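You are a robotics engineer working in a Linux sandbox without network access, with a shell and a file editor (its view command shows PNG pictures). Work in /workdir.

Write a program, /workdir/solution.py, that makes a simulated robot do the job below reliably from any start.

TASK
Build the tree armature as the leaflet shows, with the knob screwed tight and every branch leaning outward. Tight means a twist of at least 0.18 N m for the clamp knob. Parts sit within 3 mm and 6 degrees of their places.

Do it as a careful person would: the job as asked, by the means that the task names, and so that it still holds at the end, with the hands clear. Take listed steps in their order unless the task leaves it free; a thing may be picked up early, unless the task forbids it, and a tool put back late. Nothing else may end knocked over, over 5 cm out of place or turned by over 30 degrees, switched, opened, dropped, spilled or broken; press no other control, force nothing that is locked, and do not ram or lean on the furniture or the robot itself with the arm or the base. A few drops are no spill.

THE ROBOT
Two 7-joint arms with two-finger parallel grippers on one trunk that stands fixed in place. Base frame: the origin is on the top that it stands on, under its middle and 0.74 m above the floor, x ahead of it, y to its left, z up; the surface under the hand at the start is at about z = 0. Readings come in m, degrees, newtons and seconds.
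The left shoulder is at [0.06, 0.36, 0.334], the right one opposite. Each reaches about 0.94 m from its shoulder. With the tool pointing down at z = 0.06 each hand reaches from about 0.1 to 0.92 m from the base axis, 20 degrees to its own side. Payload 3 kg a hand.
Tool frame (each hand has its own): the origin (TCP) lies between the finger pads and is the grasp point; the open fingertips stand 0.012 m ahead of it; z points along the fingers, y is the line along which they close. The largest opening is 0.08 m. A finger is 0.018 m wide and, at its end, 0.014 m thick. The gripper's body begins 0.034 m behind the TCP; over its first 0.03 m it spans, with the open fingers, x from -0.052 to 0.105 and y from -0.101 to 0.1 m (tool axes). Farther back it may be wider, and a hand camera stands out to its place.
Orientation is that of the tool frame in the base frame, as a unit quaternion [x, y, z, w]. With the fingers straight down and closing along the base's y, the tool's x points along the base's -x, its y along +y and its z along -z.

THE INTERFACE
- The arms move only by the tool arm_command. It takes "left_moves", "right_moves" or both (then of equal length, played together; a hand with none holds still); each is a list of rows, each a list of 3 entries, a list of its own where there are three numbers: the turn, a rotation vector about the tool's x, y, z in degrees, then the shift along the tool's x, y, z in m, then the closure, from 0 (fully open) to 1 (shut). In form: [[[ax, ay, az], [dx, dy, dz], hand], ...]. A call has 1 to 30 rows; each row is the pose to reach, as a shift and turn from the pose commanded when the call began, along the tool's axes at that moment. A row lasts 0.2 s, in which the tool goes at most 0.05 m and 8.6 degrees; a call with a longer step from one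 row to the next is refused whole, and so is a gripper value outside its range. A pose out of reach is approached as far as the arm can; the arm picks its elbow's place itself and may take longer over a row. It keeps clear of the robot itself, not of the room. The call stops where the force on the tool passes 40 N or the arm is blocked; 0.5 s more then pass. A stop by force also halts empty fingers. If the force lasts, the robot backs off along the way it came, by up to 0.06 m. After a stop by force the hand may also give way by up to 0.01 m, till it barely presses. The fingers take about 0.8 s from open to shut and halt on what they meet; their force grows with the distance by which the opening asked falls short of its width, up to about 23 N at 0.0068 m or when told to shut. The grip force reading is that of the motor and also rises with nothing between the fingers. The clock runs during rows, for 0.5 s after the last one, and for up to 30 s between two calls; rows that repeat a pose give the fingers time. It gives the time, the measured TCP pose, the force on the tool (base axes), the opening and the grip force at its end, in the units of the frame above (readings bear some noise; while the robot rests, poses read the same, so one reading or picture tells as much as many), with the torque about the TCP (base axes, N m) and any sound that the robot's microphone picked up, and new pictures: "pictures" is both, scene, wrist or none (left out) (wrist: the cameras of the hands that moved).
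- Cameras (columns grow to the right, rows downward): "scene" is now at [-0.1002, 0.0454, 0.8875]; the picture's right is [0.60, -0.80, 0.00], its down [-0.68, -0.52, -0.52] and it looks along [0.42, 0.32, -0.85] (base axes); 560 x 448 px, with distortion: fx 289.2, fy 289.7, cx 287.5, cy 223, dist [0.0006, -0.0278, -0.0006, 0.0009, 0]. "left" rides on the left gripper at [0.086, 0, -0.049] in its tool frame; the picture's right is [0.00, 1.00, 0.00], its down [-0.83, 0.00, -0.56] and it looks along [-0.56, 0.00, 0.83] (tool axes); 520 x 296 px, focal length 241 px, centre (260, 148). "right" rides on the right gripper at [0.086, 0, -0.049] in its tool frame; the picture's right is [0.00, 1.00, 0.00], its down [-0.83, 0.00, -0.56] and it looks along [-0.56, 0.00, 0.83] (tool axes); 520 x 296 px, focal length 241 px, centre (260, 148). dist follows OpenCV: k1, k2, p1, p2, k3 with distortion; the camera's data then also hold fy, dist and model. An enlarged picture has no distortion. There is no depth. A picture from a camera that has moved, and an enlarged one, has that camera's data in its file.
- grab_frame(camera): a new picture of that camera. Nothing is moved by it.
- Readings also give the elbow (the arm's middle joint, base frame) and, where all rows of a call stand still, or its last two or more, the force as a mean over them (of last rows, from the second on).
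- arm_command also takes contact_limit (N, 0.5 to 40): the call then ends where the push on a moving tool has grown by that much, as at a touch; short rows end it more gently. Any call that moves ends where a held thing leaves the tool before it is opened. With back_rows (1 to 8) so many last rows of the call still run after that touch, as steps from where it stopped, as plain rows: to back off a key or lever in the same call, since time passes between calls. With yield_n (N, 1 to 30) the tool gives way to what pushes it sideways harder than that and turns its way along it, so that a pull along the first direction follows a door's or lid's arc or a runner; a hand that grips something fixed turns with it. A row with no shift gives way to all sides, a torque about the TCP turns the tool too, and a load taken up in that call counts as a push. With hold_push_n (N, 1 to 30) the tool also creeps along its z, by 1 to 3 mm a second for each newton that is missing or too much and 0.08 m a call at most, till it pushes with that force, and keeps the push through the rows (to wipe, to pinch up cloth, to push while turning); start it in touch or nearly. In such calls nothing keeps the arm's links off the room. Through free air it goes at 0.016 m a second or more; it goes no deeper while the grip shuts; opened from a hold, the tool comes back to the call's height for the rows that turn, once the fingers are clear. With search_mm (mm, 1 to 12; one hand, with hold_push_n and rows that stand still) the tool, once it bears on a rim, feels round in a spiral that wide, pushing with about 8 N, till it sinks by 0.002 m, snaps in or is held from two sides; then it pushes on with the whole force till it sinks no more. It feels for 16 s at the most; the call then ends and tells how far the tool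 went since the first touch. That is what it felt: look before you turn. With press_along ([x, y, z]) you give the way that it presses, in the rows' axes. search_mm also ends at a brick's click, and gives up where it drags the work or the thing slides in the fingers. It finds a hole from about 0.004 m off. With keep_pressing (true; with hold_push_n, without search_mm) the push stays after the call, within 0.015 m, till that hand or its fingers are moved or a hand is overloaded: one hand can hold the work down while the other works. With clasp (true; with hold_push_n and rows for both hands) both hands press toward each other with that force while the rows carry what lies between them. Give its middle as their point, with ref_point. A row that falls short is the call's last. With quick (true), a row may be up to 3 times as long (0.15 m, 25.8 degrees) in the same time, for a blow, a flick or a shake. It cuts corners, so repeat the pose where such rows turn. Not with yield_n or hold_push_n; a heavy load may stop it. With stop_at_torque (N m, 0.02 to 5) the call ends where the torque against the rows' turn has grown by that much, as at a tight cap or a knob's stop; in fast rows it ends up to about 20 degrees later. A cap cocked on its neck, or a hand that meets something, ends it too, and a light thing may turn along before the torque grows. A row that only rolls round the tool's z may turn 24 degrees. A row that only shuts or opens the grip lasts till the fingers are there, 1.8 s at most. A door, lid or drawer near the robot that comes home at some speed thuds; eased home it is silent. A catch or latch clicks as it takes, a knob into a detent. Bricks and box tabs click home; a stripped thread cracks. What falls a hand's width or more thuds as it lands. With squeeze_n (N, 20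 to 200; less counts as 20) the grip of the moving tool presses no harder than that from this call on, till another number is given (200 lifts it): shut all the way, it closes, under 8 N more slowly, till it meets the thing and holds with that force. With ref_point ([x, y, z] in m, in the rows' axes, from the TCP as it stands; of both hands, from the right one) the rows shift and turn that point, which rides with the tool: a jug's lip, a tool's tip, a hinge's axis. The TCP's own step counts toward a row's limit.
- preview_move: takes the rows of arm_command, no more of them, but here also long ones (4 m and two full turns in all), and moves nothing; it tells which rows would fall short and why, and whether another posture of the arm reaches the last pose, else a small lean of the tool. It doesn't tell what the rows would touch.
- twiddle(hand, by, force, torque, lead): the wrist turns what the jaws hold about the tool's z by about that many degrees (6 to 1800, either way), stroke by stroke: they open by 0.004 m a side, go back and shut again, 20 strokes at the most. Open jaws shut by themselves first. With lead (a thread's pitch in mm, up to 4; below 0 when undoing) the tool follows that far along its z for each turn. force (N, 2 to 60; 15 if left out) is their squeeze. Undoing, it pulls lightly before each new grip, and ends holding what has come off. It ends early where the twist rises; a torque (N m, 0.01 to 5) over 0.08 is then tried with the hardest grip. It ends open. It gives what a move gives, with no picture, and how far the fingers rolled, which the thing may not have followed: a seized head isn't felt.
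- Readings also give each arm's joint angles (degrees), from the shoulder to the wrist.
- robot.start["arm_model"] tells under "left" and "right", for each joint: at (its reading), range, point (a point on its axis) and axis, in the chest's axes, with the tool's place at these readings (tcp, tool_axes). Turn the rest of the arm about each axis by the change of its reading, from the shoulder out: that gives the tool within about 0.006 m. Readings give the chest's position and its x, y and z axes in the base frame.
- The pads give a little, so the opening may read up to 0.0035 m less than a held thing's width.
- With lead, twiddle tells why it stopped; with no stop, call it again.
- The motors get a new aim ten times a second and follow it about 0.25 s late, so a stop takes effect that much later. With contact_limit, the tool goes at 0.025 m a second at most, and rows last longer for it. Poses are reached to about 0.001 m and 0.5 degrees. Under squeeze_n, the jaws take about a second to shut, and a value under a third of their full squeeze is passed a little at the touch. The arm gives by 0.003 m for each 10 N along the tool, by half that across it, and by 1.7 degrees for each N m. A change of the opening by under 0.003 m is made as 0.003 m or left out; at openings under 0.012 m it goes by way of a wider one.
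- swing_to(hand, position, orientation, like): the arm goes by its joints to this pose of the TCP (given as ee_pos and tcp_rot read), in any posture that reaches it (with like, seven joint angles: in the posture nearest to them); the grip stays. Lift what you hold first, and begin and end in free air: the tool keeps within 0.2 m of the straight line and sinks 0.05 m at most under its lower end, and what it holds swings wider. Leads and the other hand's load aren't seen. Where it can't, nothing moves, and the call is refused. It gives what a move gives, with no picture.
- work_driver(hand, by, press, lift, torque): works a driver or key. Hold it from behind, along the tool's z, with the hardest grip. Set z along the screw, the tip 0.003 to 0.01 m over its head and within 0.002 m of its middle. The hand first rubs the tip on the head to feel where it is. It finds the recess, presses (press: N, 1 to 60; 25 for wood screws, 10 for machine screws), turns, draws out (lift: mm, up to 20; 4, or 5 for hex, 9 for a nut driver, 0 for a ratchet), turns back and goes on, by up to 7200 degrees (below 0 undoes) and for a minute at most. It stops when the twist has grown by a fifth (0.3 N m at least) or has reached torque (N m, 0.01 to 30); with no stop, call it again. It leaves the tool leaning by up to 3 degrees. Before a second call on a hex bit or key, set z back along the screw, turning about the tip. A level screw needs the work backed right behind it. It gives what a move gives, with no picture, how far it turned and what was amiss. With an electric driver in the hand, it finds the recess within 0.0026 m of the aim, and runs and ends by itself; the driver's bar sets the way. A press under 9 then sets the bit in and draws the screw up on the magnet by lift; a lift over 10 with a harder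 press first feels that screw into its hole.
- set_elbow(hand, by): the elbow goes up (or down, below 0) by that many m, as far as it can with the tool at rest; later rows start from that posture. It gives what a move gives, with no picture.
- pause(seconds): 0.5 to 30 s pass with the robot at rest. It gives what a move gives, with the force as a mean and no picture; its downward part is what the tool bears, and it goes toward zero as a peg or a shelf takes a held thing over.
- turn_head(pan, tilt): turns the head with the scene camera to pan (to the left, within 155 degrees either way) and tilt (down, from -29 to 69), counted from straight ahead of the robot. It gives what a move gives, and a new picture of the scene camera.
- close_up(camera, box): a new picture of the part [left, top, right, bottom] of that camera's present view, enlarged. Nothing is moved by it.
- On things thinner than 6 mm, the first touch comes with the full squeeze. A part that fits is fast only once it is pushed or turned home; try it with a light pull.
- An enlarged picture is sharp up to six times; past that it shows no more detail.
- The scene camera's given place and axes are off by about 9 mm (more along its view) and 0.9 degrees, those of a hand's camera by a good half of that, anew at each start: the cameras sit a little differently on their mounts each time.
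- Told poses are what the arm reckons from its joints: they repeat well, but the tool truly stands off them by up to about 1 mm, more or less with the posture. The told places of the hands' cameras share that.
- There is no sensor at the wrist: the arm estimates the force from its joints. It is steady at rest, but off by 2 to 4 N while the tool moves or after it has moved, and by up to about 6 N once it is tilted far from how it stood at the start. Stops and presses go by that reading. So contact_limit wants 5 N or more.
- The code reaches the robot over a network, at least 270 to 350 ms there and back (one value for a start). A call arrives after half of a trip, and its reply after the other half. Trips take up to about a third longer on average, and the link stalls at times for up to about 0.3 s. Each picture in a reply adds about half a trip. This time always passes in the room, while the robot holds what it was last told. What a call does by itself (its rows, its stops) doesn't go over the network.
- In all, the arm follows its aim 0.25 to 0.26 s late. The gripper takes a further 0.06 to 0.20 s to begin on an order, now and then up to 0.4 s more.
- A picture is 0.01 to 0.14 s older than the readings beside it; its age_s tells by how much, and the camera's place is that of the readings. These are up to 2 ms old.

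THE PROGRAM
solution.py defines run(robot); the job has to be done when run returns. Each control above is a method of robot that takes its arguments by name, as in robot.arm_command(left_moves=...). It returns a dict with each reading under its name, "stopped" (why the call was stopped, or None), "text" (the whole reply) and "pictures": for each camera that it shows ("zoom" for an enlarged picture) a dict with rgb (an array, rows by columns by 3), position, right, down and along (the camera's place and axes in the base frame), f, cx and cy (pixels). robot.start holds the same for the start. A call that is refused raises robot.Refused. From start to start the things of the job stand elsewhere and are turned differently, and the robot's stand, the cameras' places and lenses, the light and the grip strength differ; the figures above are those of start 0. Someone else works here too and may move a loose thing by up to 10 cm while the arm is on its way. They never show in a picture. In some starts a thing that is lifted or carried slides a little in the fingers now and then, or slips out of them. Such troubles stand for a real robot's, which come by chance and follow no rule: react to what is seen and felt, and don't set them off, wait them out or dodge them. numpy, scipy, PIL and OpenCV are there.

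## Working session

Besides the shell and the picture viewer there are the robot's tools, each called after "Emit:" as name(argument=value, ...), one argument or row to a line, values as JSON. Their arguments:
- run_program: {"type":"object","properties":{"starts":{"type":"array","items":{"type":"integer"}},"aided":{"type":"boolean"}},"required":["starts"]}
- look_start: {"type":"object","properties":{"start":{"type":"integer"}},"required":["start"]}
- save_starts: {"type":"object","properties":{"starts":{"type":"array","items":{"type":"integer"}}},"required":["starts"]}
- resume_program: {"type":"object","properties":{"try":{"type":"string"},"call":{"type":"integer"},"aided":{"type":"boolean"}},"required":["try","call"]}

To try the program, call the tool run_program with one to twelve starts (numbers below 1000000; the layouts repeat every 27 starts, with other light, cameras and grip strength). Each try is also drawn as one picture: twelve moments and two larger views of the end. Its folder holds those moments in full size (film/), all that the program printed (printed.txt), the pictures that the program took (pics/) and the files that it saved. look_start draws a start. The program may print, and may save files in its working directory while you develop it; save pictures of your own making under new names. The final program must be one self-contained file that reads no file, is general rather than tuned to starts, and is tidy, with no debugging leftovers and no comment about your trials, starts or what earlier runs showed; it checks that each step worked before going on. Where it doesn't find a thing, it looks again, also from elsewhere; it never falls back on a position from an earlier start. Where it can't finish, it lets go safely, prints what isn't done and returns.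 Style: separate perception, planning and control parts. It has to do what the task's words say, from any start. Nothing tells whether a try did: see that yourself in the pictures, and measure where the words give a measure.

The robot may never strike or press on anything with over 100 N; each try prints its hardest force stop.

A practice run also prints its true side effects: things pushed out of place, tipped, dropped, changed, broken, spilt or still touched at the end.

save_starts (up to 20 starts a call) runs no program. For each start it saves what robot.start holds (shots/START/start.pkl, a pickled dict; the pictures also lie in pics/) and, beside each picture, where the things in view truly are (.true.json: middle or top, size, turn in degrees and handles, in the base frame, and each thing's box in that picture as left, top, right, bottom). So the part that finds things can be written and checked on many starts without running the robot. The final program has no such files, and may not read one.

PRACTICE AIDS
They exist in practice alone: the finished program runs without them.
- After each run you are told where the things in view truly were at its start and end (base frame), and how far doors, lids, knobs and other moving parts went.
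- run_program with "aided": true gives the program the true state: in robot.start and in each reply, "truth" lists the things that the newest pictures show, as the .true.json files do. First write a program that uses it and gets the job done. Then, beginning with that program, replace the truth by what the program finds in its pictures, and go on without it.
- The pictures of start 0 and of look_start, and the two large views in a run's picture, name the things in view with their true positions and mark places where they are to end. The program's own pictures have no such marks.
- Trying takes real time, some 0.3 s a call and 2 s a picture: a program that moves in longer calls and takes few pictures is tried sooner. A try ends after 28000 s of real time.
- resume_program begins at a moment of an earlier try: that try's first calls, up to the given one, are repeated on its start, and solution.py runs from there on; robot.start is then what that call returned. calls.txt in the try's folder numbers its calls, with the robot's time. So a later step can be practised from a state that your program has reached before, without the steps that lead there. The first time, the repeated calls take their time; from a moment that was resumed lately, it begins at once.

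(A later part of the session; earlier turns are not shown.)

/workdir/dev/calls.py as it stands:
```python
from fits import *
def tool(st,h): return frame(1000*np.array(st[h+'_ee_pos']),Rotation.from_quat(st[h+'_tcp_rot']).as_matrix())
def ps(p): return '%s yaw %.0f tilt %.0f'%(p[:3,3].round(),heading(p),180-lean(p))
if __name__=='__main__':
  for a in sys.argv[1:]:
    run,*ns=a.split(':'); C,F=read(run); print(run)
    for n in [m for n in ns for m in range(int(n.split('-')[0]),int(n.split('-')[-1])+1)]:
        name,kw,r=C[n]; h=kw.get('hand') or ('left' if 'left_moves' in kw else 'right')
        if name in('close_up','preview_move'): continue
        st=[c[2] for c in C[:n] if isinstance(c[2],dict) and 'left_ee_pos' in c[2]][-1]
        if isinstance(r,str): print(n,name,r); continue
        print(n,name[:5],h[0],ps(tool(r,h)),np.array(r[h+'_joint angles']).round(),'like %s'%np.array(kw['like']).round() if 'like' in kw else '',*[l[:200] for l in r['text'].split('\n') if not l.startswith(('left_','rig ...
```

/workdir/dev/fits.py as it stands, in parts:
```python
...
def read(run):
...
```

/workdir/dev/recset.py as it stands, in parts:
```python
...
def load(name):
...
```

View /workdir/tmp/m.png

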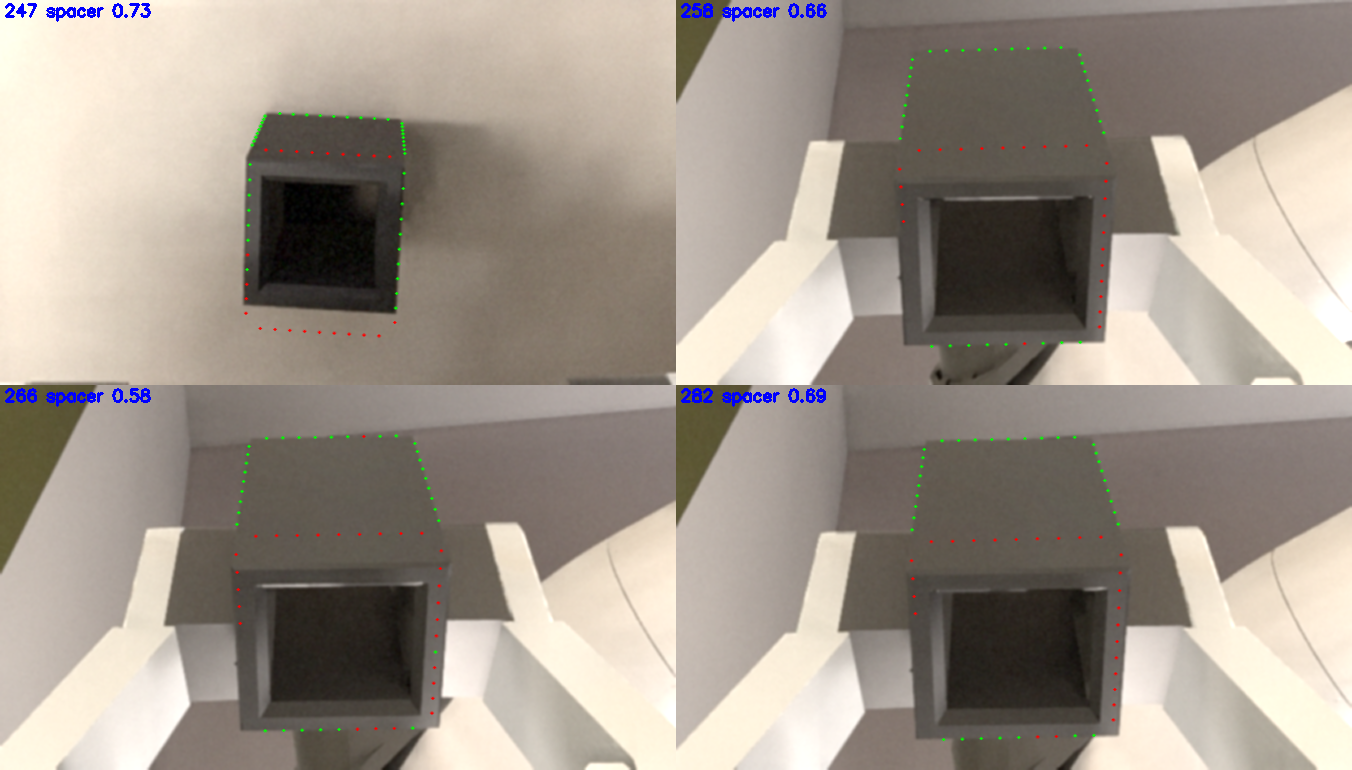

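```bash
cd /workdir; sed -n '/INJECTED DROP (.short/,+50p' runs/019_start4/trace.txt | cut -c1-220; echo; sed -n '/INJECTED DROP (.long/,+45p' runs/019_start0/trace.txt | cut -c1-220
```

```text
496 1094s INJECTED DROP ('short branch', 'hover') [369.  153.  234.6]
499 1100s TROUBLE order the short branch has slipped out of the left hand
501 1104s   glide err [ 0.7 -0.  -0.1  0.  -0.  -0.1]
506 1110s FIND [] missing ['short branch']
511 1118s FIND [] missing ['short branch']
516 1125s RECOVER short branch 3 [369.  153.8 187. ] lean 4 ['0.92/227 [369. 154. 187.]', '0.91/226 [369. 154. 187.]', '0.88/19 [421. 115.  17.]', '0.82/28 [391. 144.  13.]'] 16s
516 1125s FIND [] missing []
516 1125s MOUNTED short branch wall 2670
522 1150s   fit  holder 0.94/172 [-0.7 -0.4 -0.6  0.1 -0.1 -0. ] at [422.6 566.9  -0.6] 
523 1150s   fit  short branch 0.91/79 [-0.   0.2  0.   0.2 -0.2 -0.9] at [400.7 500.    4.4] 
525 1158s   feel err [ 0.6  0.3 -0.5  0.2 -0.  -0.1] at [413.6 497.   59.4] F [-0.2  0.8  1.1] w 18.0 
525 1158s REACH short branch left tilt 3 yaw -12 cost 2.1 [ -27.9   10.9    5.1  157.3  -11.2   14.3 -203.5]
526 1159s   grip at [413.2 497.2  58.5] F [-1.5  0.7  1.2] w 9.5 39.2
529 1167s   elbow [-159.8   36.9  144.5  142.4  -21.7   73.2 -169.4]
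530 1167s REFUSED swing_to it found no way there; nothing moved
531 1169s   swing [  60.2  -23.8  -16.9  138.1   -7.6   65.  -179. ] [-159.7, 36.9, 144.5, 142.4, -21.8, 73.2, -169.4]
531 1169s NOWAY left 1.503937243351751 [377.8  78.9 204.3]
533 1172s   elbow [-156.4   38.4  141.5  142.1  -22.9   74.  -147.9]
534 1172s REFUSED swing_to it found no way there; nothing moved
535 1174s   swing [  60.2  -23.8  -16.9  138.1   -7.6   65.  -179. ] [-156.4, 38.4, 141.5, 142.1, -22.9, 74.0, -147.9]
535 1174s NOWAY left 31.50393724335175 [377.8  78.9 204.3]
537 1176s   elbow [-163.    35.6  146.7  142.4  -18.9   72.4 -151.5]
538 1176s REFUSED swing_to it found no way there; nothing moved
539 1178s   swing [  60.2  -23.8  -16.9  138.1   -7.6   65.  -179. ] [-163.0, 35.6, 146.7, 142.4, -18.9, 72.4, -151.5]
539 1178s NOWAY left 61.50393724335175 [377.8  78.9 204.3]
541 1181s   elbow [-161.9   36.1  145.8  142.4  -19.5   72.6 -148.6]
542 1181s REFUSED swing_to it found no way there; nothing moved
543 1182s   swing [  60.2  -23.8  -16.9  138.1   -7.6   65.  -179. ] [-161.9, 36.1, 145.8, 142.4, -19.5, 72.6, -148.6]
543 1182s NOWAY left 91.50393724335176 [377.8  78.9 204.3]
543 1182s TROUBLE mount there is no way for the short branch to its place
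545 1185s   elbow [-161.9   36.1  145.8  142.4  -19.5   72.6 -148.6]
546 1185s REFUSED swing_to it found no way there; nothing moved
547 1187s   swing [ -12.6  -29.9   -7.7  143.3   -4.1   69.1 -175. ] [-161.9, 36.1, 145.8, 142.4, -19.5, 72.6, -148.6]
547 1187s NOWAY left 2.0438032302084643 [413.2 497.2  58.5]
549 1189s   elbow [-161.9   36.1  145.8  142.4  -19.5   72.6 -148.6]
550 1189s REFUSED swing_to it found no way there; nothing moved
551 1191s   swing [ -12.6  -29.9   -7.7  143.3   -4.1   69.1 -175. ] [-161.9, 36.1, 145.8, 142.4, -19.5, 72.6, -148.6]
551 1191s NOWAY left 32.04380323020846 [413.2 497.2  58.5]
553 1194s   elbow [-161.9   36.1  145.8  142.4  -19.5   72.6 -148.6]
554 1194s REFUSED swing_to it found no way there; nothing moved
555 1195s   swing [ -12.6  -29.9   -7.7  143.3   -4.1   69.1 -175. ] [-161.9, 36.1, 145.8, 142.4, -19.5, 72.6, -148.6]
555 1195s NOWAY left 62.04380323020846 [413.2 497.2  58.5]
557 1198s   elbow [-161.9   36.1  145.8  142.4  -19.5   72.6 -148.6]
558 1198s REFUSED swing_to it found no way there; nothing moved
559 1199s   swing [ -12.6  -29.9   -7.7  143.3   -4.1   69.1 -175. ] [-161.9, 36.1, 145.8, 142.4, -19.5, 72.6, -148.6]
559 1199s NOWAY left 92.04380323020847 [413.2 497.2  58.5]
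559 1199s TROUBLE set_down there is no way for the short branch to its place
561 1202s   elbow [-161.9   36.1  145.8  142.4  -19.5   72.6 -148.6]
562 1202s REFUSED swing_to it found no way there; nothing moved
563 1204s   swing [ -12.6  -29.9   -7.7  143.3   -4.1   69.1 -175. ] [-161.9, 36.1, 145.8, 142.4, -19.5, 72.6, -148.6]
563 1204s NOWAY left 122.04380323020847 [413.2 497.2  58.5]

300 729s INJECTED DROP ('long branch', 'high') [408.5 740.  355.3]
301 731s SOUND heard: thud
303 734s TROUBLE order the long branch has slipped out of the left hand
306 739s   elbow [ -2.1  -9.2 -44.4 123.2 -10.6  62.1  59.4]
310 744s FIND [] missing ['long branch']
312 750s   swing [-116.6   -1.3   66.2  125.    -9.    42.7 -145. ] [-86.1, -0.8, 35.9, 125.1, -10.0, 42.8, -144.2]
315 752s FIND [] missing ['long branch']
317 756s   elbow [ -84.2   -0.5   34.   124.8  -10.3   43.  -143.6]
318 761s   swing [-63.   -2.3  12.9 122.3  15.4  66.9  59. ] [-77.0, -2.4, 26.8, 122.2, 16.0, 67.2, 58.6]
321 763s RECOVER long branch 3 [338.9 719.1  18.4] lean 99 ['0.85/276 [414. 717.  54.]', '0.79/435 [339. 719.  18.]', '0.77/436 [339. 719.  19.]', '0.75/436 [338. 720.  16.]'] 20s
321 763s FIND [] missing []
327 792s   fit  long branch 0.91/123 [ 0.3 -1.  -0.5 -0.9 -0.4 -0.2] at [396.  730.9  27.5] 
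327 792s   verified long branch True [338.8 721.2  16.7] lean 89
331 800s   fit  long branch 0.95/103 [-0.   0.  -0.3 -0.1 -0.   0. ] at [396.5 730.9  26.9] 
331 800s   verified long branch True [339.3 721.1  16.4] lean 89
332 803s   glide err [-0.3 -0.7  0.2 -0.4  0.3  0.2]
333 808s   feel err [ 1.3  0.1 -1.4  0.1 -0.1  0. ] at [299.8 707.2  22.6] F [ 0.3  0.4 -0.3] w 17.8 stopped in row 18 (left hand): the force on the tool changed
333 808s REACH long branch left tilt 33 yaw 4 cost 6.9 [ 22.2  50.3 -57.9 148.5 144.9  37.9  31.3]
334 809s   grip at [299.7 707.2  22.6] F [ 0.3  0.4 -1.1] w 8.4 22.9
335 811s   glide err [-1.   0.1  0.3  0.1 -0.1  0. ]
337 816s   elbow [ 102.5   37.8 -153.6  161.9   42.5   24.2  102.7]
338 816s REFUSED swing_to it found no way there; nothing moved
339 817s   swing [ 119.2    1.1  -51.6  121.1  -31.3  127.8 -179. ] [102.4, 37.8, -153.5, 161.9, 42.6, 24.2, 102.7]
339 817s NOWAY left 0.7305757161761542 [280.5 115.8 186.4]
341 821s   elbow [ 101.2   33.  -163.3  155.    51.    44.8   55.9]
342 821s REFUSED swing_to it found no way there; nothing moved
343 823s   swing [ 119.2    1.1  -51.6  121.1  -31.3  127.8 -179. ] [101.1, 33.0, -163.2, 155.0, 51.0, 44.8, 55.9]
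343 823s NOWAY left 30.73057571617615 [280.5 115.8 186.4]
345 826s   elbow [ 101.1   33.  -163.2  155.    51.    44.8   55.9]
346 826s REFUSED swing_to it found no way there; nothing moved
347 828s   swing [ 119.2    1.1  -51.6  121.1  -31.3  127.8 -179. ] [101.1, 33.0, -163.2, 155.0, 51.0, 44.8, 55.9]
347 828s NOWAY left 60.730575716176155 [280.5 115.8 186.4]
349 830s   elbow [ 101.1   33.  -163.2  155.    51.    44.8   55.9]
350 830s REFUSED swing_to it found no way there; nothing moved
351 832s   swing [ 119.2    1.1  -51.6  121.1  -31.3  127.8 -179. ] [101.1, 33.0, -163.2, 155.0, 51.0, 44.8, 55.9]
351 832s NOWAY left 90.73057571617616 [280.5 115.8 186.4]
351 832s TROUBLE mount there is no way for the long branch to its place
353 835s   elbow [ 101.1   33.  -163.2  155.    51.    44.8   55.9]
354 835s REFUSED swing_to it found no way there; nothing moved
355 837s   swing [-70.5 -15.7   4.9 124.7   1.2  86.   -1. ] [101.1, 33.0, -163.2, 155.0, 51.0, 44.8, 55.9]
355 837s NOWAY left 0.053861541633999976 [235.3 736.6  19.6]
357 841s   elbow [ 101.1   33.  -163.2  155.    51.    44.8   55.9]
358 841s REFUSED swing_to it found no way there; nothing moved
359 842s   swing [-54.3 -33.2  -2.3 139.7   1.2  88.3   9. ] [101.1, 33.0, -163.2, 155.0, 51.0, 44.8, 55.9]
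359 842s NOWAY left 0.09625932978759383 [235.3 616.6  19.6]
361 846s   elbow [ 101.1   33.  -163.2  155.    51.    44.8   55.9]
```

```bash
cd /workdir/dev; python calls.py 019_start4:516-533 019_start0:321-341 | cut -c1-230;  sed -n '/^361 846s/,+45p' ../runs/019_start0/trace.txt | cut -c1-160 | grep -v "elbow\|REFUSED"; python - <<'E'
import pickle
st=pickle.load(open('/workdir/shots/3/start.pkl','rb')); m=st['arm_model']['left']
for k in m: print(k,m[k])
E
```

```text
019_start4
517 arm_c l [395.  97. 320.] yaw -9 tilt 15 [  35.  -27.    5.  151.   -8.   43. -144.] 
518 swing l [414. 497. 318.] yaw 23 tilt 3 [ -13.  -27.   -8.  148.   -4.   62. -175.] like [ -14.  -27.   -7.  148.   -3.   62. -175.]
520 arm_c l [413. 497. 138.] yaw -11 tilt 3 [  -6.   -5.  -15.  158.   -6.   29. -206.] 
521 arm_c l [413. 497. 138.] yaw -11 tilt 3 [  -6.   -5.  -15.  158.   -6.   29. -206.] 
524 arm_c l [413. 497. 138.] yaw -12 tilt 3 [  -6.   -5.  -15.  158.   -6.   29. -208.] 
525 arm_c l [414. 497.  59.] yaw -12 tilt 3 [ -28.   11.    5.  157.  -11.   14. -204.] 
526 arm_c l [413. 497.  58.] yaw -11 tilt 3 [ -28.   11.    5.  157.  -11.   14. -203.] 
527 arm_c l [413. 498. 139.] yaw -12 tilt 3 [-122.   35.   94.  154.  -56.   46. -173.] 
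528 arm_c l [413. 498. 359.] yaw 13 tilt 3 [-142.   48.  132.  141.  -34.   80. -158.] 
529 set_e l [413. 498. 359.] yaw 12 tilt 3 [-160.   37.  144.  142.  -22.   73. -169.]  left hand out of reach, approached as far as the arm can: row 1
530 swing_to it found no way there; nothing moved
531 pause r [ 350. -330.  340.] yaw 180 tilt 0 [  5. -49.   1. 160.   1.  70.   5.] 
532 arm_c l [413. 498. 360.] yaw 33 tilt 3 [-154.   40.  139.  142.  -25.   75. -146.] 
533 set_e l [413. 498. 360.] yaw 33 tilt 3 [-156.   38.  142.  142.  -23.   74. -148.]  left hand out of reach, approached as far as the arm can: row 1
019_start0
322 arm_c l [418. 724. 320.] yaw -63 tilt 15 [-77.  -2.  26. 122.  16.  67.  60.] 
323 swing l [299. 704. 321.] yaw -26 tilt 13 [-59. -24.  -0. 147.  14.  53.  88.] like [-60. -24.   0. 147.  15.  53.  87.]
325 arm_c l [299. 705.  99.] yaw 10 tilt 13 [-56.   7.   6. 156.  41.   6. 100.] 
326 arm_c l [299. 705.  99.] yaw 10 tilt 13 [-56.   7.   6. 156.  41.   6. 100.] 
329 arm_c l [306. 680.  95.] yaw 4 tilt 33 [ 38.  36. -73. 155. 136.  27.  34.] 
330 arm_c l [306. 680.  95.] yaw 4 tilt 33 [ 38.  36. -73. 155. 136.  27.  34.] 
332 arm_c l [306. 680.  95.] yaw 4 tilt 33 [ 38.  36. -73. 155. 136.  27.  34.] 
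333 arm_c l [300. 707.  23.] yaw 4 tilt 33 [ 22.  50. -58. 148. 145.  38.  31.]  stopped in row 18 (left hand): the force on the tool changed by as much as was asked; the commanded pose now lies on the row's line, as far along as 
334 arm_c l [300. 707.  23.] yaw 4 tilt 33 [ 22.  50. -58. 148. 145.  38.  31.] 
335 arm_c l [298. 708. 100.] yaw 4 tilt 33 [ 32.  36. -72. 153. 132.  28.  34.] 
336 arm_c l [298. 707. 336.] yaw 4 tilt 33 [  79.   49. -133.  159.   66.   39.   88.] 
337 set_e l [298. 707. 335.] yaw 4 tilt 33 [ 102.   38. -154.  162.   42.   24.  103.]  left hand out of reach, approached as far as the arm can: row 1
338 swing_to it found no way there; nothing moved
339 pause r [ 350. -330.  340.] yaw 180 tilt 0 [  4. -49.   2. 159.   1.  70.   5.] 
340 arm_c l [298. 708. 336.] yaw -33 tilt 33 [  92.   35. -155.  154.   56.   49.   53.] 
341 set_e l [298. 708. 336.] yaw -33 tilt 33 [ 101.   33. -163.  155.   51.   45.   56.]  left hand out of reach, approached as far as the arm can: row 1
363 847s   swing [-58.8 -19.5   1.8 128.9  -8.4  82.8 -35. ] [101.1, 33.0, -163.2, 155.0, 51.0, 44.8, 55.9]
363 847s NOWAY left 0.11150866888237596 [256.7 715.1  19.6]
367 853s   swing [-72.5 -20.   -0.7 129.4   8.9  82.7  35. ] [101.1, 33.0, -163.2, 155.0, 51.0, 44.8, 55.9]
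367 853s NOWAY left 0.11574917602409823 [204.9 736.7  19.6]
367 853s TROUBLE set_down there is no way for the long branch to its place
371 858s   swing [  3.1 -30.8  -0.5 138.1  -5.8  86.7 -21. ] [101.1, 33.0, -163.2, 155.0, 51.0, 44.8, 55.9]
371 858s NOWAY left 0.11598593024457922 [396.6 364.7  19.6]
375 863s   swing [ -9.9 -29.9   1.7 137.2   3.9  87.3  11. ] [101.1, 33.0, -163.2, 155.0, 51.0, 44.8, 55.9]
375 863s NOWAY left 0.2213751355351494 [396.7 395.1  19.6]
379 868s   swing [-51.3 -34.4   4.3 140.8  -4.5  86.8 -27. ] [101.1, 33.0, -163.2, 155.0, 51.0, 44.8, 55.9]
379 868s NOWAY left 0.31687074405645543 [256.7 595.1  19.6]
383 873s   swing [-10.6 -37.3  -5.3 143.6   8.5  83.2  49. ] [101.1, 33.0, -163.2, 155.0, 51.0, 44.8, 55.9]
383 873s NOWAY left 0.41173574871473795 [375.3 416.6  19.6]
383 873s TROUBLE set_down there is no way for the long branch to its place
387 878s   swing [-59.3 -30.5   6.3 140.  -12.   73.7 -75. ] [101.1, 33.0, -163.2, 155.0, 51.0, 44.8, 55.9]
387 878s NOWAY left 0.42272847094063826 [256.6 684.7  19.6]
391 883s   swing [-72.2 -31.2  -4.9 140.6  12.8  73.8  75. ] [101.1, 33.0, -163.2, 155.0, 51.0, 44.8, 55.9]
391 883s NOWAY left 0.45077974795059994 [183.4 715.3  19.6]
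395 888s   swing [  5.1 -39.    4.5 145.3 -10.4  81.2 -59. ] [101.1, 33.0, -163.2, 155.0, 51.0, 44.8, 55.9]
395 888s NOWAY left 0.7651720301281889 [375.1 343.3  19.6]
399 893s   swing [-63.3 -36.4  -3.  142.9   8.8  84.3  43. ] [101.1, 33.0, -163.2, 155.0, 51.0, 44.8, 55.9]
399 893s NOWAY left 1.1758169347411622 [204.9 616.7  19.6]
399 893s TROUBLE set_down there is no way for the long branch to its place
403 898s   swing [-91.8 -43.1  12.6 149.1  24.6  71.4  95. ] [101.1, 33.0, -163.2, 155.0, 51.0, 44.8, 55.9]
at [-28.18, -26.66, 4.1, 144.51, 2.05, 62.2, -25.6]
range [[-164.0, 164.0], [-99.0, 99.0], [-164.0, 164.0], [6.0, 174.0], [-164.0, 164.0], [-33.0, 179.0], [-209.0, 119.0]]
point [[0.06, 0.36, 0.0], [0.06, 0.36, 0.0], [-0.065, 0.293, 0.2824], [0.0026, 0.3226, 0.3194], [0.3451, 0.4825, 0.2126], [0.3451, 0.4825, 0.2126], [0.4244, 0.5203, 0.1055]]
axis [[0.0, 0.0, -1.0], [-0.4722, 0.8815, 0.0], [0.3956, 0.2119, -0.8937], [-0.4146, 0.9094, 0.0321], [-0.7979, -0.3803, 0.4677], [-0.4301, 0.9028, 0.0004], [0.0015, 0.0003, 1.0]]
slides [False, False, False, False, False, False, False]
tcp [0.4242, 0.5203, 0.0055]
tool_axes [[-1.0, 0.0023, 0.0015], [0.0023, 1.0, -0.0003], [-0.0015, -0.0003, -1.0]]
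```

```bash
cd /workdir; grep -n "MOUNTED" runs/019_start36/trace.txt | tail -3; n=$(grep -n "MOUNTED long" runs/019_start36/trace.txt | tail -1 | cut -d: -f1); sed -n "$n,+42p" runs/019_start36/trace.txt | cut -c1-200; grep -n "TROUBLE\|RECOVER\|REACH\|SET D\|MADE" runs/019_start36/trace.txt | sed -n '15,70p' | cut -c1-200
```

```text
200:367 839s MOUNTED long branch wall 2185
215:391 882s MOUNTED long branch wall 2318
826:1026 1638s MOUNTED short branch wall 5724
391 882s MOUNTED long branch wall 2318
392 885s   glide err [-0.7 -0.1  0.1 -0.1 -0.2  0.2]
395 890s   glide err [ 0.1 -0.8  0.4 -0.3 -0.1 -0.1]
397 891s   fit  holder 0.94/265 [ 0.3 -1.  -0.4  0.1  0.   0.2] at [413.8 545.5  -0.4] 
398 891s   fit  short branch 0.98/48 [-0.1 -0.  -0.  -0.1 -0.1  0.8] at [405.1 513.4   4.6] 
400 898s   feel err [ 0.2 -0.3  0.3 -0.1 -0.1  0. ] at [418.2 514.1  60.7] F [0.4 1.4 1.2] w 17.6 
400 898s REACH short branch left tilt 12 yaw 2 cost 2.0 [ 132.5  -14.3 -163.4  161.9  -18.7   -6.4 -191.4]
401 900s   grip at [418.1 514.   60.7] F [0.5 1.  1.6] w 9.5 41.1
402 903s   glide err [ 0.7 -0.3  0.1 -0.1 -0.1  0. ]
403 905s   glide err [ 0.2 -0.7 -0.2 -0.2  0.   0.1]
404 907s   elbow [  -3.3  -37.8  -17.5  151.3  -17.4   54.7 -153.1]
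408 912s   fit  board 0.87/129 [-0.6 -0.7  0.3 -0.  -0.  -0. ] at [422.4 253.6   0.3] 
409 912s   fit  post 0.78/621 [-0.3  0.2  0.1  1.   0.4  0.1] at [422.4 251.9  25.2] 
409 912s   fit  two-way hub 0.73/105 [-0.5 -0.7  0.3  0.3 -1.5  1. ] at [422.9 254.5 147.4] 
410 912s   fit held short branch 0.79/83 [-0.  -0.2 -1.4  0.7 -0.   3. ] at [421.6 280.4 198.1] 
412 917s   feel err [  8.5   1.2 -29.5   0.1  -0.2   0.1] at [424.7 291.2 232.7] F [ 0.3 -0.1  0.9] w 8.1 stopped in row 3 (left hand): the force on the tool changed 
413 919s   glide err [-1.   0.1 -0.  -0.  -0.  -0. ]
413 919s INSERT short branch False ((0, 0),) tilt 15 [-0.4 -0.3 46.8  0.1  0.2 -0.1]
416 921s   fit  board 0.98/128 [ 0.1  0.  -0.5 -0.  -0.   0.1] at [422.4 253.7  -0.5] 
417 921s   fit  post 0.77/620 [-0.4 -0.1  0.4  0.   0.1  0.1] at [422.8 252.   24.8] 
417 921s   fit  two-way hub 0.68/101 [ 0.3 -0.2  0.3 -0.1 -0.2  0.4] at [423.4 254.9 147.4] 
418 921s   fit held short branch 0.78/88 [ 0.   0.3  2.4  0.  -0.   0.7] at [424.4 281.  194.7] 
419 924s   glide err [-0.8 -0.6  0.2  0.1  0.2 -0.1]
420 926s   feel err [  6.4   0.9 -26.9  -0.1   0.5  -0.1] at [424.2 289.3 231.8] F [0.  1.4 1.4] w 8.1 stopped in row 3 (left hand): the force on the tool changed 
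421 927s INSERT short branch False ((0, 0),) tilt 16 [-4.6 -0.1 39.5  0.  -0.4  0.1]
424 929s   fit  board 0.91/128 [-0.4  0.2 -0.4 -0.   0.  -0.1] at [422.1 253.3  -0.4] 
425 929s   fit  post 0.77/659 [-0.   0.1  0.4 -0.2 -0.1 -0. ] at [422.6 251.6  25.2] 
425 929s   fit  two-way hub 0.74/111 [ 0.2 -0.1  0.1  0.  -0.1  0.3] at [423.4 254.2 147.7] 
426 929s   fit held short branch 0.82/84 [ 0.1 -0.5  5.3 -0.2 -0.  -0.5] at [423.9 282.2 191.9] 
427 932s   glide err [ 0.6 -0.2 -0.  -0.  -0.5 -0.3]
428 934s   feel err [  3.7   0.7 -15.2  -0.1  -0.6  -0.2] at [424.5 293.3 233.1] F [-0.2  0.3  1.2] w 8.1 stopped in row 6 (left hand): the force on the tool changed 
429 936s INSERT short branch False ((1.2, 0),) tilt 15 [ 3.6  0.4 51.  -0.1  0.5  0.3]
432 938s   fit  board 0.97/128 [-0.1 -0.1 -0.4 -0.   0.   0. ] at [422.2 253.2  -0.4] 
433 938s   fit  post 0.78/644 [ 0.   0.2  0.   0.8  0.  -0. ] at [422.6 251.1  25.3] 
433 938s   fit  two-way hub 0.70/101 [-0.3  0.2 -0.1 -0.1 -0.9 -0.4] at [423.2 255.  147.5] 
434 938s   fit held short branch 0.86/85 [ 0.1  0.1  1.2 -0.   0.4 -0.2] at [423.7 280.6 196.2] 
435 942s   glide err [ 0.1 -0.4  0.7 -0.2  0.3  0.4]
436 944s   feel err [  4.    0.1 -16.6  -0.2   0.3   0.3] at [423.8 288.9 231.4] F [0.4 0.7 2. ] w 8.1 stopped in row 5 (left hand): the force on the tool changed 
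437 945s INSERT short branch False ((-1.2, 0),) tilt 15 [ 1.3  0.4 49.8 -0.1 -0.3 -0.5]
439 947s   glide err [ 1.2 -0.4  0.7  0.4  0.2  0. ]
440 947s   fit  board 0.95/129 [ 1.  -0.2 -0.4 -0.   0.  -0. ] at [422.5 254.2  -0.4] 
441 947s   fit  post 0.78/646 [ 0.1  0.2  0.1 -0.7 -0.2  0. ] at [422.7 252.1  25.3] 
441 947s   fit  two-way hub 0.71/97 [ 0.1  0.1 -0.1 -0.3  0.1 -0. ] at [423.5 254.6 147.7] 
221:400 898s REACH short branch left tilt 12 yaw 2 cost 2.0 [ 132.5  -14.3 -163.4  161.9  -18.7   -6.4 -191.4]
300:485 998s TROUBLE mount the short branch does not go on
377:565 1084s TROUBLE mount the short branch does not go on
463:645 1169s TROUBLE mount the short branch does not go on
546:725 1254s TROUBLE mount the short branch does not go on
631:805 1340s TROUBLE mount the short branch does not go on
710:885 1426s TROUBLE mount the short branch does not go on
794:965 1512s TROUBLE mount the short branch does not go on
796:970 1523s TROUBLE glide the left hand did not get through: out of reach
800:977 1534s SET DOWN short branch [419.5 513.8  42.3]
804:984 1546s REACH short branch left tilt 3 yaw -0 cost 5.0 [   8.2   11.7  -22.   157.2   16.4   15.2 -209.8]
807:986 1549s TROUBLE order the short branch has slipped out of the left hand
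810:1003 1580s RECOVER short branch 3 [419.5 474.9  42.8] lean 4 ['0.93/237 [419. 475.  43.]', '0.92/216 [420. 476.  43.]', '0.91/237 [420. 475.  43.]', '0.91/236 [420. 475.  43.]'] 11s
815:1011 1613s REACH short branch left tilt 3 yaw -0 cost 4.0 [   4.1   11.3  -18.5  157.2   16.1   15.6 -209.8]
831:1047 1680s RECOVER short branch 3 [457.9 516.   15.6] lean 88 ['0.88/309 [458. 516.  16.]', '0.88/309 [458. 516.  16.]', '0.82/53 [481. 283. 216.]', '0.81/127 [721. 545.  35.]'] 14s
833:1047 1680s TROUBLE make_room the short branch is out of reach
836:1062 1736s RECOVER short branch 3 [457.9 516.1  16.8] lean 87 ['0.93/309 [458. 516.  17.]', '0.92/309 [458. 516.  17.]', '0.92/309 [458. 516.  17.]', '0.92/309 [458. 516.  17.]'] 11s
838:1062 1736s TROUBLE make_room the short branch is out of reach
841:1077 1792s RECOVER short branch 3 False ['0.88/309 [458. 516.  16.]', '0.87/309 [458. 516.  16.]', '0.86/309 [458. 516.  16.]', '0.86/309 [458. 516.  17.]'] 12s
843:1082 1815s RECOVER short branch 4 [442.  515.9  18.8] lean 72 ['0.90/408 [458. 516.  16.]', '0.89/408 [458. 516.  16.]', '0.89/408 [458. 516.  16.]', '0.89/371 [458. 516.  16.]'] 14s
845:1082 1815s TROUBLE make_room the short branch is out of reach
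848:1097 1873s RECOVER short branch 3 False ['0.89/309 [458. 516.  17.]', '0.87/309 [458. 516.  16.]', '0.87/309 [458. 516.  16.]', '0.87/309 [458. 516.  16.]'] 11s
850:1102 1895s RECOVER short branch 4 [457.8 516.   16.3] lean 88 ['0.91/408 [458. 516.  16.]', '0.90/408 [458. 516.  16.]', '0.90/408 [458. 516.  16.]', '0.90/371 [458. 516.  16.]'] 13s
852:1102 1895s TROUBLE make_room the short branch is out of reach
856:1117 1952s RECOVER short branch 3 False ['0.92/309 [458. 516.  16.]', '0.91/309 [458. 516.  16.]', '0.91/309 [458. 516.  16.]', '0.91/309 [458. 516.  16.]'] 11s
858:1122 1975s RECOVER short branch 4 [455.7 515.8  16.7] lean 54 ['0.94/408 [458. 516.  16.]', '0.94/408 [458. 516.  16.]', '0.94/408 [458. 516.  16.]', '0.94/408 [458. 516.  16.]'] 15s
863:1130 2014s REACH short branch left tilt 32 yaw 5 cost 7.8 [-112.5   57.2   60.3  149.5 -141.2   27.7 -107.2]
865:1133 2020s TROUBLE glide the left hand did not get through: out of reach
867:1135 2022s TROUBLE glide the left hand did not get through: out of reach
868:1136 2024s TROUBLE glide the left hand did not get through: out of reach
869:1137 2025s TROUBLE glide the left hand did not get through: out of reach
870:1138 2026s TROUBLE glide the left hand did not get through: out of reach
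871:1139 2027s TROUBLE glide the left hand did not get through: out of reach
872:1140 2028s TROUBLE glide the left hand did not get through: out of reach
873:1141 2030s TROUBLE glide the left hand did not get through: out of reach
874:1142 2031s TROUBLE glide the left hand did not get through: out of reach
895:1158 2047s TROUBLE set_down there is no way for the short branch to its place
```

```bash
cd /workdir/dev; python fits.py 019_start36:409/post 019_start36:409/two 019_start36:410 019_start36:418 019_start36:398 019_start36:426; python calls.py 019_start36:392-420 | cut -c1-150; python - <<'E'
from fits import *
C,F=read('019_start36')
for n in (398,410,418):
    print(n,[ (t['name'],t['centre'],t.get('yaw'),t.get('tilt')) for t in C[n][2]['truth'] if 'short b' in t['name'] or 'two' in t['name'] or 'post' in t['name']])
E
```

```text
019_start36
392 arm_c l [473. 251. 317.] yaw 15 tilt 3 [  14.  -21.    2.  144.   -1.   55. -150.] 
393 swing l [419. 514. 318.] yaw 36 tilt 12 [ -15.  -34.   -7.  156.  -10.   45. -160.] like [ -18.  -33.   -5.  156.   -8.   45. -161.]
395 arm_c l [419. 514. 141.] yaw 1 tilt 12 [  10.   -7.  -34.  165.    6.   10. -210.] 
396 arm_c l [419. 514. 141.] yaw 1 tilt 12 [  10.   -7.  -34.  165.    6.   10. -210.] 
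399 arm_c l [418. 514. 141.] yaw 2 tilt 12 [  10.   -7.  -34.  165.    6.   10. -209.] 
400 arm_c l [418. 514.  61.] yaw 2 tilt 12 [ 132.  -14. -163.  162.  -19.   -6. -191.] 
401 arm_c l [418. 514.  61.] yaw 2 tilt 12 [ 132.  -14. -163.  162.  -19.   -6. -191.] 
402 arm_c l [419. 514. 141.] yaw 2 tilt 12 [  38.  -13.  -70.  164.  -28.   12. -185.] 
403 arm_c l [418. 515. 362.] yaw 36 tilt 12 [  11.  -42.  -30.  150.  -28.   58. -144.] 
404 set_e l [419. 515. 361.] yaw 36 tilt 12 [  -3.  -38.  -18.  151.  -17.   55. -153.]  left hand out of reach, approached as far as the arm can: row
405 swing l [424. 290. 361.] yaw 86 tilt 15 [  7. -31.   9. 145. -10.  69. -75.] like [  7. -31.  10. 145. -10.  70. -75.]
407 arm_c l [424. 291. 253.] yaw 87 tilt 15 [  6. -23.  10. 155. -13.  52. -69.] 
411 arm_c l [424. 291. 233.] yaw 91 tilt 15 [  5. -21.  11. 156. -15.  48. -64.] 
412 arm_c l [425. 291. 233.] yaw 91 tilt 15 [  5. -21.  11. 156. -15.  48. -64.]  stopped in row 3 (left hand): the force on the tool changed by as mu
413 arm_c l [425. 290. 253.] yaw 91 tilt 15 [  6. -23.  11. 155. -14.  51. -65.] 
415 arm_c l [425. 290. 252.] yaw 91 tilt 16 [  6. -23.  11. 155. -14.  51. -65.] 
419 arm_c l [424. 289. 235.] yaw 92 tilt 16 [  5. -21.  12. 156. -15.  49. -62.] 
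420 arm_c l [424. 289. 232.] yaw 92 tilt 16 [  5. -21.  12. 156. -16.  48. -62.]  stopped in row 3 (left hand): the force on the tool changed by as mu
398 [('square post', [0.423, 0.254, 0.102], 178.0, 0), ('two-way hub', [0.423, 0.254, 0.157], -92.0, 0), ('short branch', [0.42, 0.514, 0.043], 1.0, 3), ('short branch', [0.42, 0.476, 0.043], 1.0, 3)]
410 [('square post', [0.423, 0.254, 0.102], 178.0, 0), ('two-way hub', [0.423, 0.254, 0.157], -92.0, 0), ('short branch', [0.425, 0.301, 0.209], 86.0, 12), ('short branch', [0.42, 0.475, 0.043], 1.0, 3)]
418 [('square post', [0.423, 0.254, 0.102], 178.0, 0), ('two-way hub', [0.423, 0.254, 0.157], -92.0, 0), ('short branch', [0.426, 0.303, 0.208], 90.0, 17), ('short branch', [0.42, 0.475, 0.043], 1.0, 3)]
```

View /workdir/tmp/m.png

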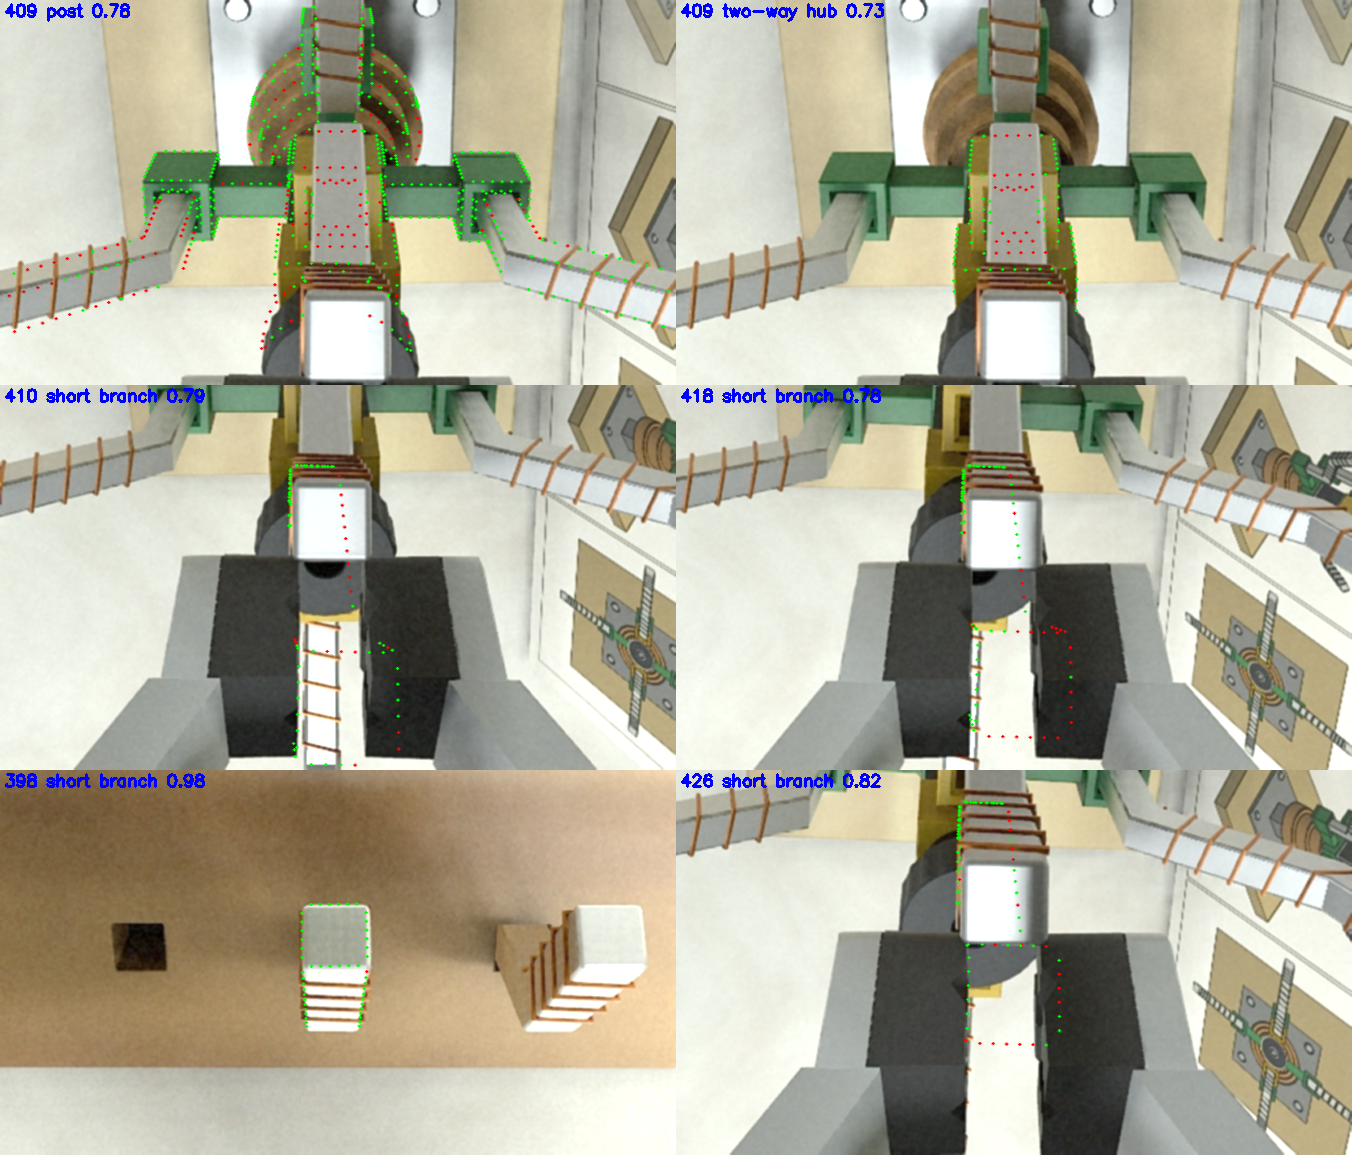

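```bash
cd /workdir/dev; cat > t_flip.py <<'E'
from calls import *
import pickle
def light(run):
    f=f'/workdir/tmp/light_{os.path.basename(run)}.pkl'
    if not os.path.exists(f):
        C,F=read(os.path.basename(run))
        pickle.dump([(n,kw,r if isinstance(r,str) else {k:v for k,v in r.items() if k!='pictures'}) for n,kw,r in C],open(f,'wb'))
    return pickle.load(open(f,'rb'))
if __name__=='__main__':
  for run in sorted(glob.glob('/workdir/runs/'+sys.argv[1])):
    C=light(run); st=C[0][2]
    for n,(name,kw,r) in enumerate(C[:620]):
        if isinstance(r,str) or 'left_ee_pos' not in r: continue
        if name=='arm_command':
            h='left' if 'left_moves' in kw else 'right'; a,b=np.array(st[h+'_joint angles']),np.array(r[h+'_joint angles'])
            if (abs(a[2]-b[2])>45 and min(abs(a[1]),abs(b[1]))>-1 and (abs(a[0]+a[2]-b[0]-b[2])>25 or abs(a[4]-b[4])>45 or abs(a[2]-b[2])>80)): print(os.path.basename(run),n,h[0],ps(tool(st,h)),'>',ps(tool(r,h)),a.round(),b.round())
        st=r
E
python t_flip.py '01[789]*' | cut -c1-220
```

```text
017_start0 452 l [378. 565. 138.] yaw -4 tilt 2 > [378. 565.  59.] yaw -4 tilt 2 [   4.   -6.  -38.  159.  -11.   28. -208.] [  91.  -18. -133.  154.  -47.   20. -182.]
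017_start0 476 r [371. 190. 320.] yaw 132 tilt 0 > [371. 188. 320.] yaw 90 tilt 0 [ 74.  16. -15. 100.   4.  65. 105.] [123.  54. -88.  97.  55.  85. 119.]
017_start2 382 l [478. 506. 317.] yaw 40 tilt 12 > [478. 505. 146.] yaw 2 tilt 12 [ -27.  -23.    9.  148.   -1.   44. -158.] [  70.  -15.  -98.  154.  -35.   16. -174.]
017_start2 461 r [403. 227. 319.] yaw 134 tilt 0 > [402. 227. 320.] yaw 90 tilt 0 [ 73.  25. -16.  87.   7.  69. 101.] [112.  65. -90.  83.  65.  94. 119.]
017_start3 420 l [400. 542. 141.] yaw 3 tilt 12 > [399. 542.  61.] yaw 3 tilt 12 [  11.   -8.  -42.  166.    1.   10. -210.] [ 123.  -14. -161.  162.  -23.   -6. -193.]
017_start3 422 l [399. 542.  61.] yaw 3 tilt 12 > [400. 541. 141.] yaw 3 tilt 12 [ 123.  -14. -161.  162.  -23.   -6. -193.] [  36.  -17.  -76.  164.  -38.   14. -182.]
017_start3 468 r [391. 227. 320.] yaw 132 tilt 0 > [390. 227. 320.] yaw 90 tilt 0 [ 77.  24. -20.  89.   9.  69. 104.] [114.  66. -92.  84.  66.  94. 119.]
017_start7 510 r [411. 266. 320.] yaw 134 tilt 0 > [411. 266. 320.] yaw 93 tilt 0 [ 74.  33. -18.  74.  10.  74. 102.] [ 102.   82. -108.   69.   89.  109.  119.]
017_start8 311 l [423. 635. 317.] yaw -55 tilt 3 > [422. 635. 134.] yaw -13 tilt 3 [-14. -16. -21. 137. -10.  58.  96.] [-131.  -53.   97.  140.   65.   58.   88.]
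017_start8 336 l [413. 598. 317.] yaw 29 tilt 3 > [414. 598. 134.] yaw -13 tilt 3 [ -48.  -19.   13.  140.    4.   61. -188.] [  68.  -12. -105.  149.  -26.   33. -207.]
017_start8 391 l [398. 524. 134.] yaw -13 tilt 3 > [398. 524.  59.] yaw -13 tilt 3 [  13.   -6.  -41.  159.  -12.   29. -210.] [  96.  -19. -132.  154.  -47.   22. -184.]
017_start8 458 l [380. 450. 141.] yaw -13 tilt 12 > [380. 451.  62.] yaw -13 tilt 12 [  21.  -19.  -51.  173.  -33.   12. -191.] [ 124.  -11. -147.  172.   -7.  -11. -210.]
018_start0 357 l [300. 708. 113.] yaw 17 tilt 22 > [301. 703. 118.] yaw 17 tilt 3 [-55.   5.  -0. 152.  61.  22.  83.] [ 35.  53. -83. 145.  68.  58.  97.]
018_start4 401 l [444. 648. 317.] yaw -47 tilt 3 > [444. 647. 134.] yaw -11 tilt 3 [-36. -10.   0. 133.  -3.  58.  99.] [-134.  -56.   99.  135.   66.   61.   90.]
018_start4 426 l [437. 610. 318.] yaw 25 tilt 3 > [437. 609. 134.] yaw -11 tilt 3 [ -24.  -14.   -9.  135.   -3.   61. -186.] [  61.  -55.  -96.  139.  -69.   64. -178.]
018_start4 484 l [429. 572. 318.] yaw 25 tilt 3 > [429. 572. 134.] yaw -10 tilt 3 [ -32.  -18.    2.  140.    0.   61. -185.] [  75.   -9. -107.  149.  -21.   32. -205.]
018_start4 540 l [412. 498. 139.] yaw -13 tilt 2 > [412. 498.  59.] yaw -13 tilt 2 [   1.   -6.  -23.  159.   -7.   29. -209.] [ 100.  -19. -131.  154.  -48.   22. -180.]
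018_start6 350 l [438. 603. 318.] yaw -54 tilt 3 > [438. 602. 134.] yaw -19 tilt 3 [-35. -16.   3. 138.  -2.  58.  95.] [-140.  -16.  112.  145.   24.   33.  113.]
018_start8 334 l [423. 636. 318.] yaw -48 tilt 3 > [422. 635. 132.] yaw -12 tilt 3 [-47. -15.  11. 137.  -0.  58.  95.] [-132.  -48.   99.  140.   62.   55.   90.]
018_start8 359 l [414. 597. 318.] yaw 24 tilt 3 > [415. 598. 133.] yaw -13 tilt 3 [ -15.  -19.  -18.  140.   -7.   62. -184.] [  69.  -12. -106.  149.  -26.   33. -207.]
018_start8 486 l [388. 487. 138.] yaw -13 tilt 3 > [388. 487.  59.] yaw -13 tilt 3 [  -5.  -10.  -18.  164.   -9.   28. -207.] [  76.  -33. -112.  156.  -71.   34. -164.]
019_start0 329 l [299. 705.  99.] yaw 10 tilt 13 > [306. 680.  95.] yaw 4 tilt 33 [-56.   7.   6. 156.  41.   6. 100.] [ 38.  36. -73. 155. 136.  27.  34.]
019_start0 336 l [298. 708. 100.] yaw 4 tilt 33 > [298. 707. 336.] yaw 4 tilt 33 [ 32.  36. -72. 153. 132.  28.  34.] [  79.   49. -133.  159.   66.   39.   88.]
019_start0 592 l [380. 565. 139.] yaw -5 tilt 3 > [380. 565.  58.] yaw -5 tilt 3 [   5.   -6.  -40.  158.  -11.   29. -209.] [  91.  -19. -133.  154.  -47.   22. -183.]
019_start3 419 l [398. 617. 318.] yaw 39 tilt 3 > [398. 617. 134.] yaw 3 tilt 3 [ -23.  -19.  -13.  140.   -5.   61. -174.] [  55.  -32.  -97.  146.  -52.   45. -177.]
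019_start3 473 l [399. 541. 140.] yaw 4 tilt 12 > [399. 542.  60.] yaw 4 tilt 12 [  11.   -8.  -42.  166.   -1.   10. -207.] [ 125.  -14. -162.  163.  -18.   -7. -195.]
019_start3 475 l [399. 542.  60.] yaw 4 tilt 12 > [399. 541. 140.] yaw 4 tilt 12 [ 125.  -14. -161.  163.  -18.   -7. -195.] [  33.  -14.  -72.  164.  -33.   12. -184.]
019_start36 346 l [437. 590. 318.] yaw 36 tilt 12 > [437. 591. 146.] yaw 1 tilt 12 [ -20.  -24.  -11.  148.   -8.   43. -169.] [  60.   -8.  -95.  155.   -6.   15. -210.]
019_start36 400 l [418. 514. 141.] yaw 2 tilt 12 > [418. 514.  61.] yaw 2 tilt 12 [  10.   -7.  -34.  165.    6.   10. -209.] [ 132.  -14. -163.  162.  -19.   -6. -191.]
019_start36 402 l [418. 514.  61.] yaw 2 tilt 12 > [419. 514. 141.] yaw 2 tilt 12 [ 132.  -14. -163.  162.  -19.   -6. -191.] [  38.  -13.  -70.  164.  -28.   12. -185.]
019_start39 444 l [436. 648. 318.] yaw 49 tilt 12 > [436. 648. 146.] yaw 14 tilt 12 [ -34.  -17.   -3.  143.   -5.   42. -164.] [  59.  -27. -105.  146.  -50.   25. -170.]
019_start39 469 l [426. 606. 318.] yaw 49 tilt 12 > [427. 606. 141.] yaw 14 tilt 12 [ -36.  -23.    3.  148.   -3.   43. -162.] [  56.  -21. -100.  152.  -49.   20. -167.]
019_start4 407 l [444. 648. 318.] yaw -47 tilt 3 > [445. 647. 134.] yaw -11 tilt 3 [-33. -10.  -3. 132.  -4.  58. 100.] [-135.  -54.   99.  134.   64.   60.   90.]
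019_start4 432 l [437. 609. 317.] yaw 25 tilt 3 > [437. 609. 133.] yaw -11 tilt 3 [ -26.  -14.   -7.  136.   -2.   61. -186.] [  62.  -54.  -96.  139.  -69.   63. -178.]
019_start4 457 l [429. 572. 317.] yaw 25 tilt 3 > [429. 572. 133.] yaw -11 tilt 3 [ -31.  -18.    1.  140.    0.   62. -185.] [  75.  -10. -107.  149.  -21.   32. -204.]
019_start4 527 l [413. 497.  58.] yaw -11 tilt 3 > [413. 498. 139.] yaw -12 tilt 3 [ -28.   11.    5.  157.  -11.   14. -203.] [-122.   35.   94.  154.  -56.   46. -173.]
019_start6 563 l [439. 602. 317.] yaw -55 tilt 3 > [439. 602. 134.] yaw -19 tilt 3 [-35. -16.   3. 138.  -3.  58.  95.] [-140.  -16.  112.  145.   24.   33.  113.]
019_start8 286 l [423. 635. 317.] yaw -49 tilt 3 > [423. 635. 133.] yaw -12 tilt 3 [-48. -15.  12. 137.   0.  58.  94.] [-132.  -47.   99.  140.   61.   54.   90.]
019_start8 389 l [388. 489. 139.] yaw -15 tilt 3 > [387. 488.  60.] yaw -15 tilt 3 [  -0.  -10.  -23.  163.  -11.   29. -208.] [ 100.  -15. -132.  159.  -44.   18. -184.]
```

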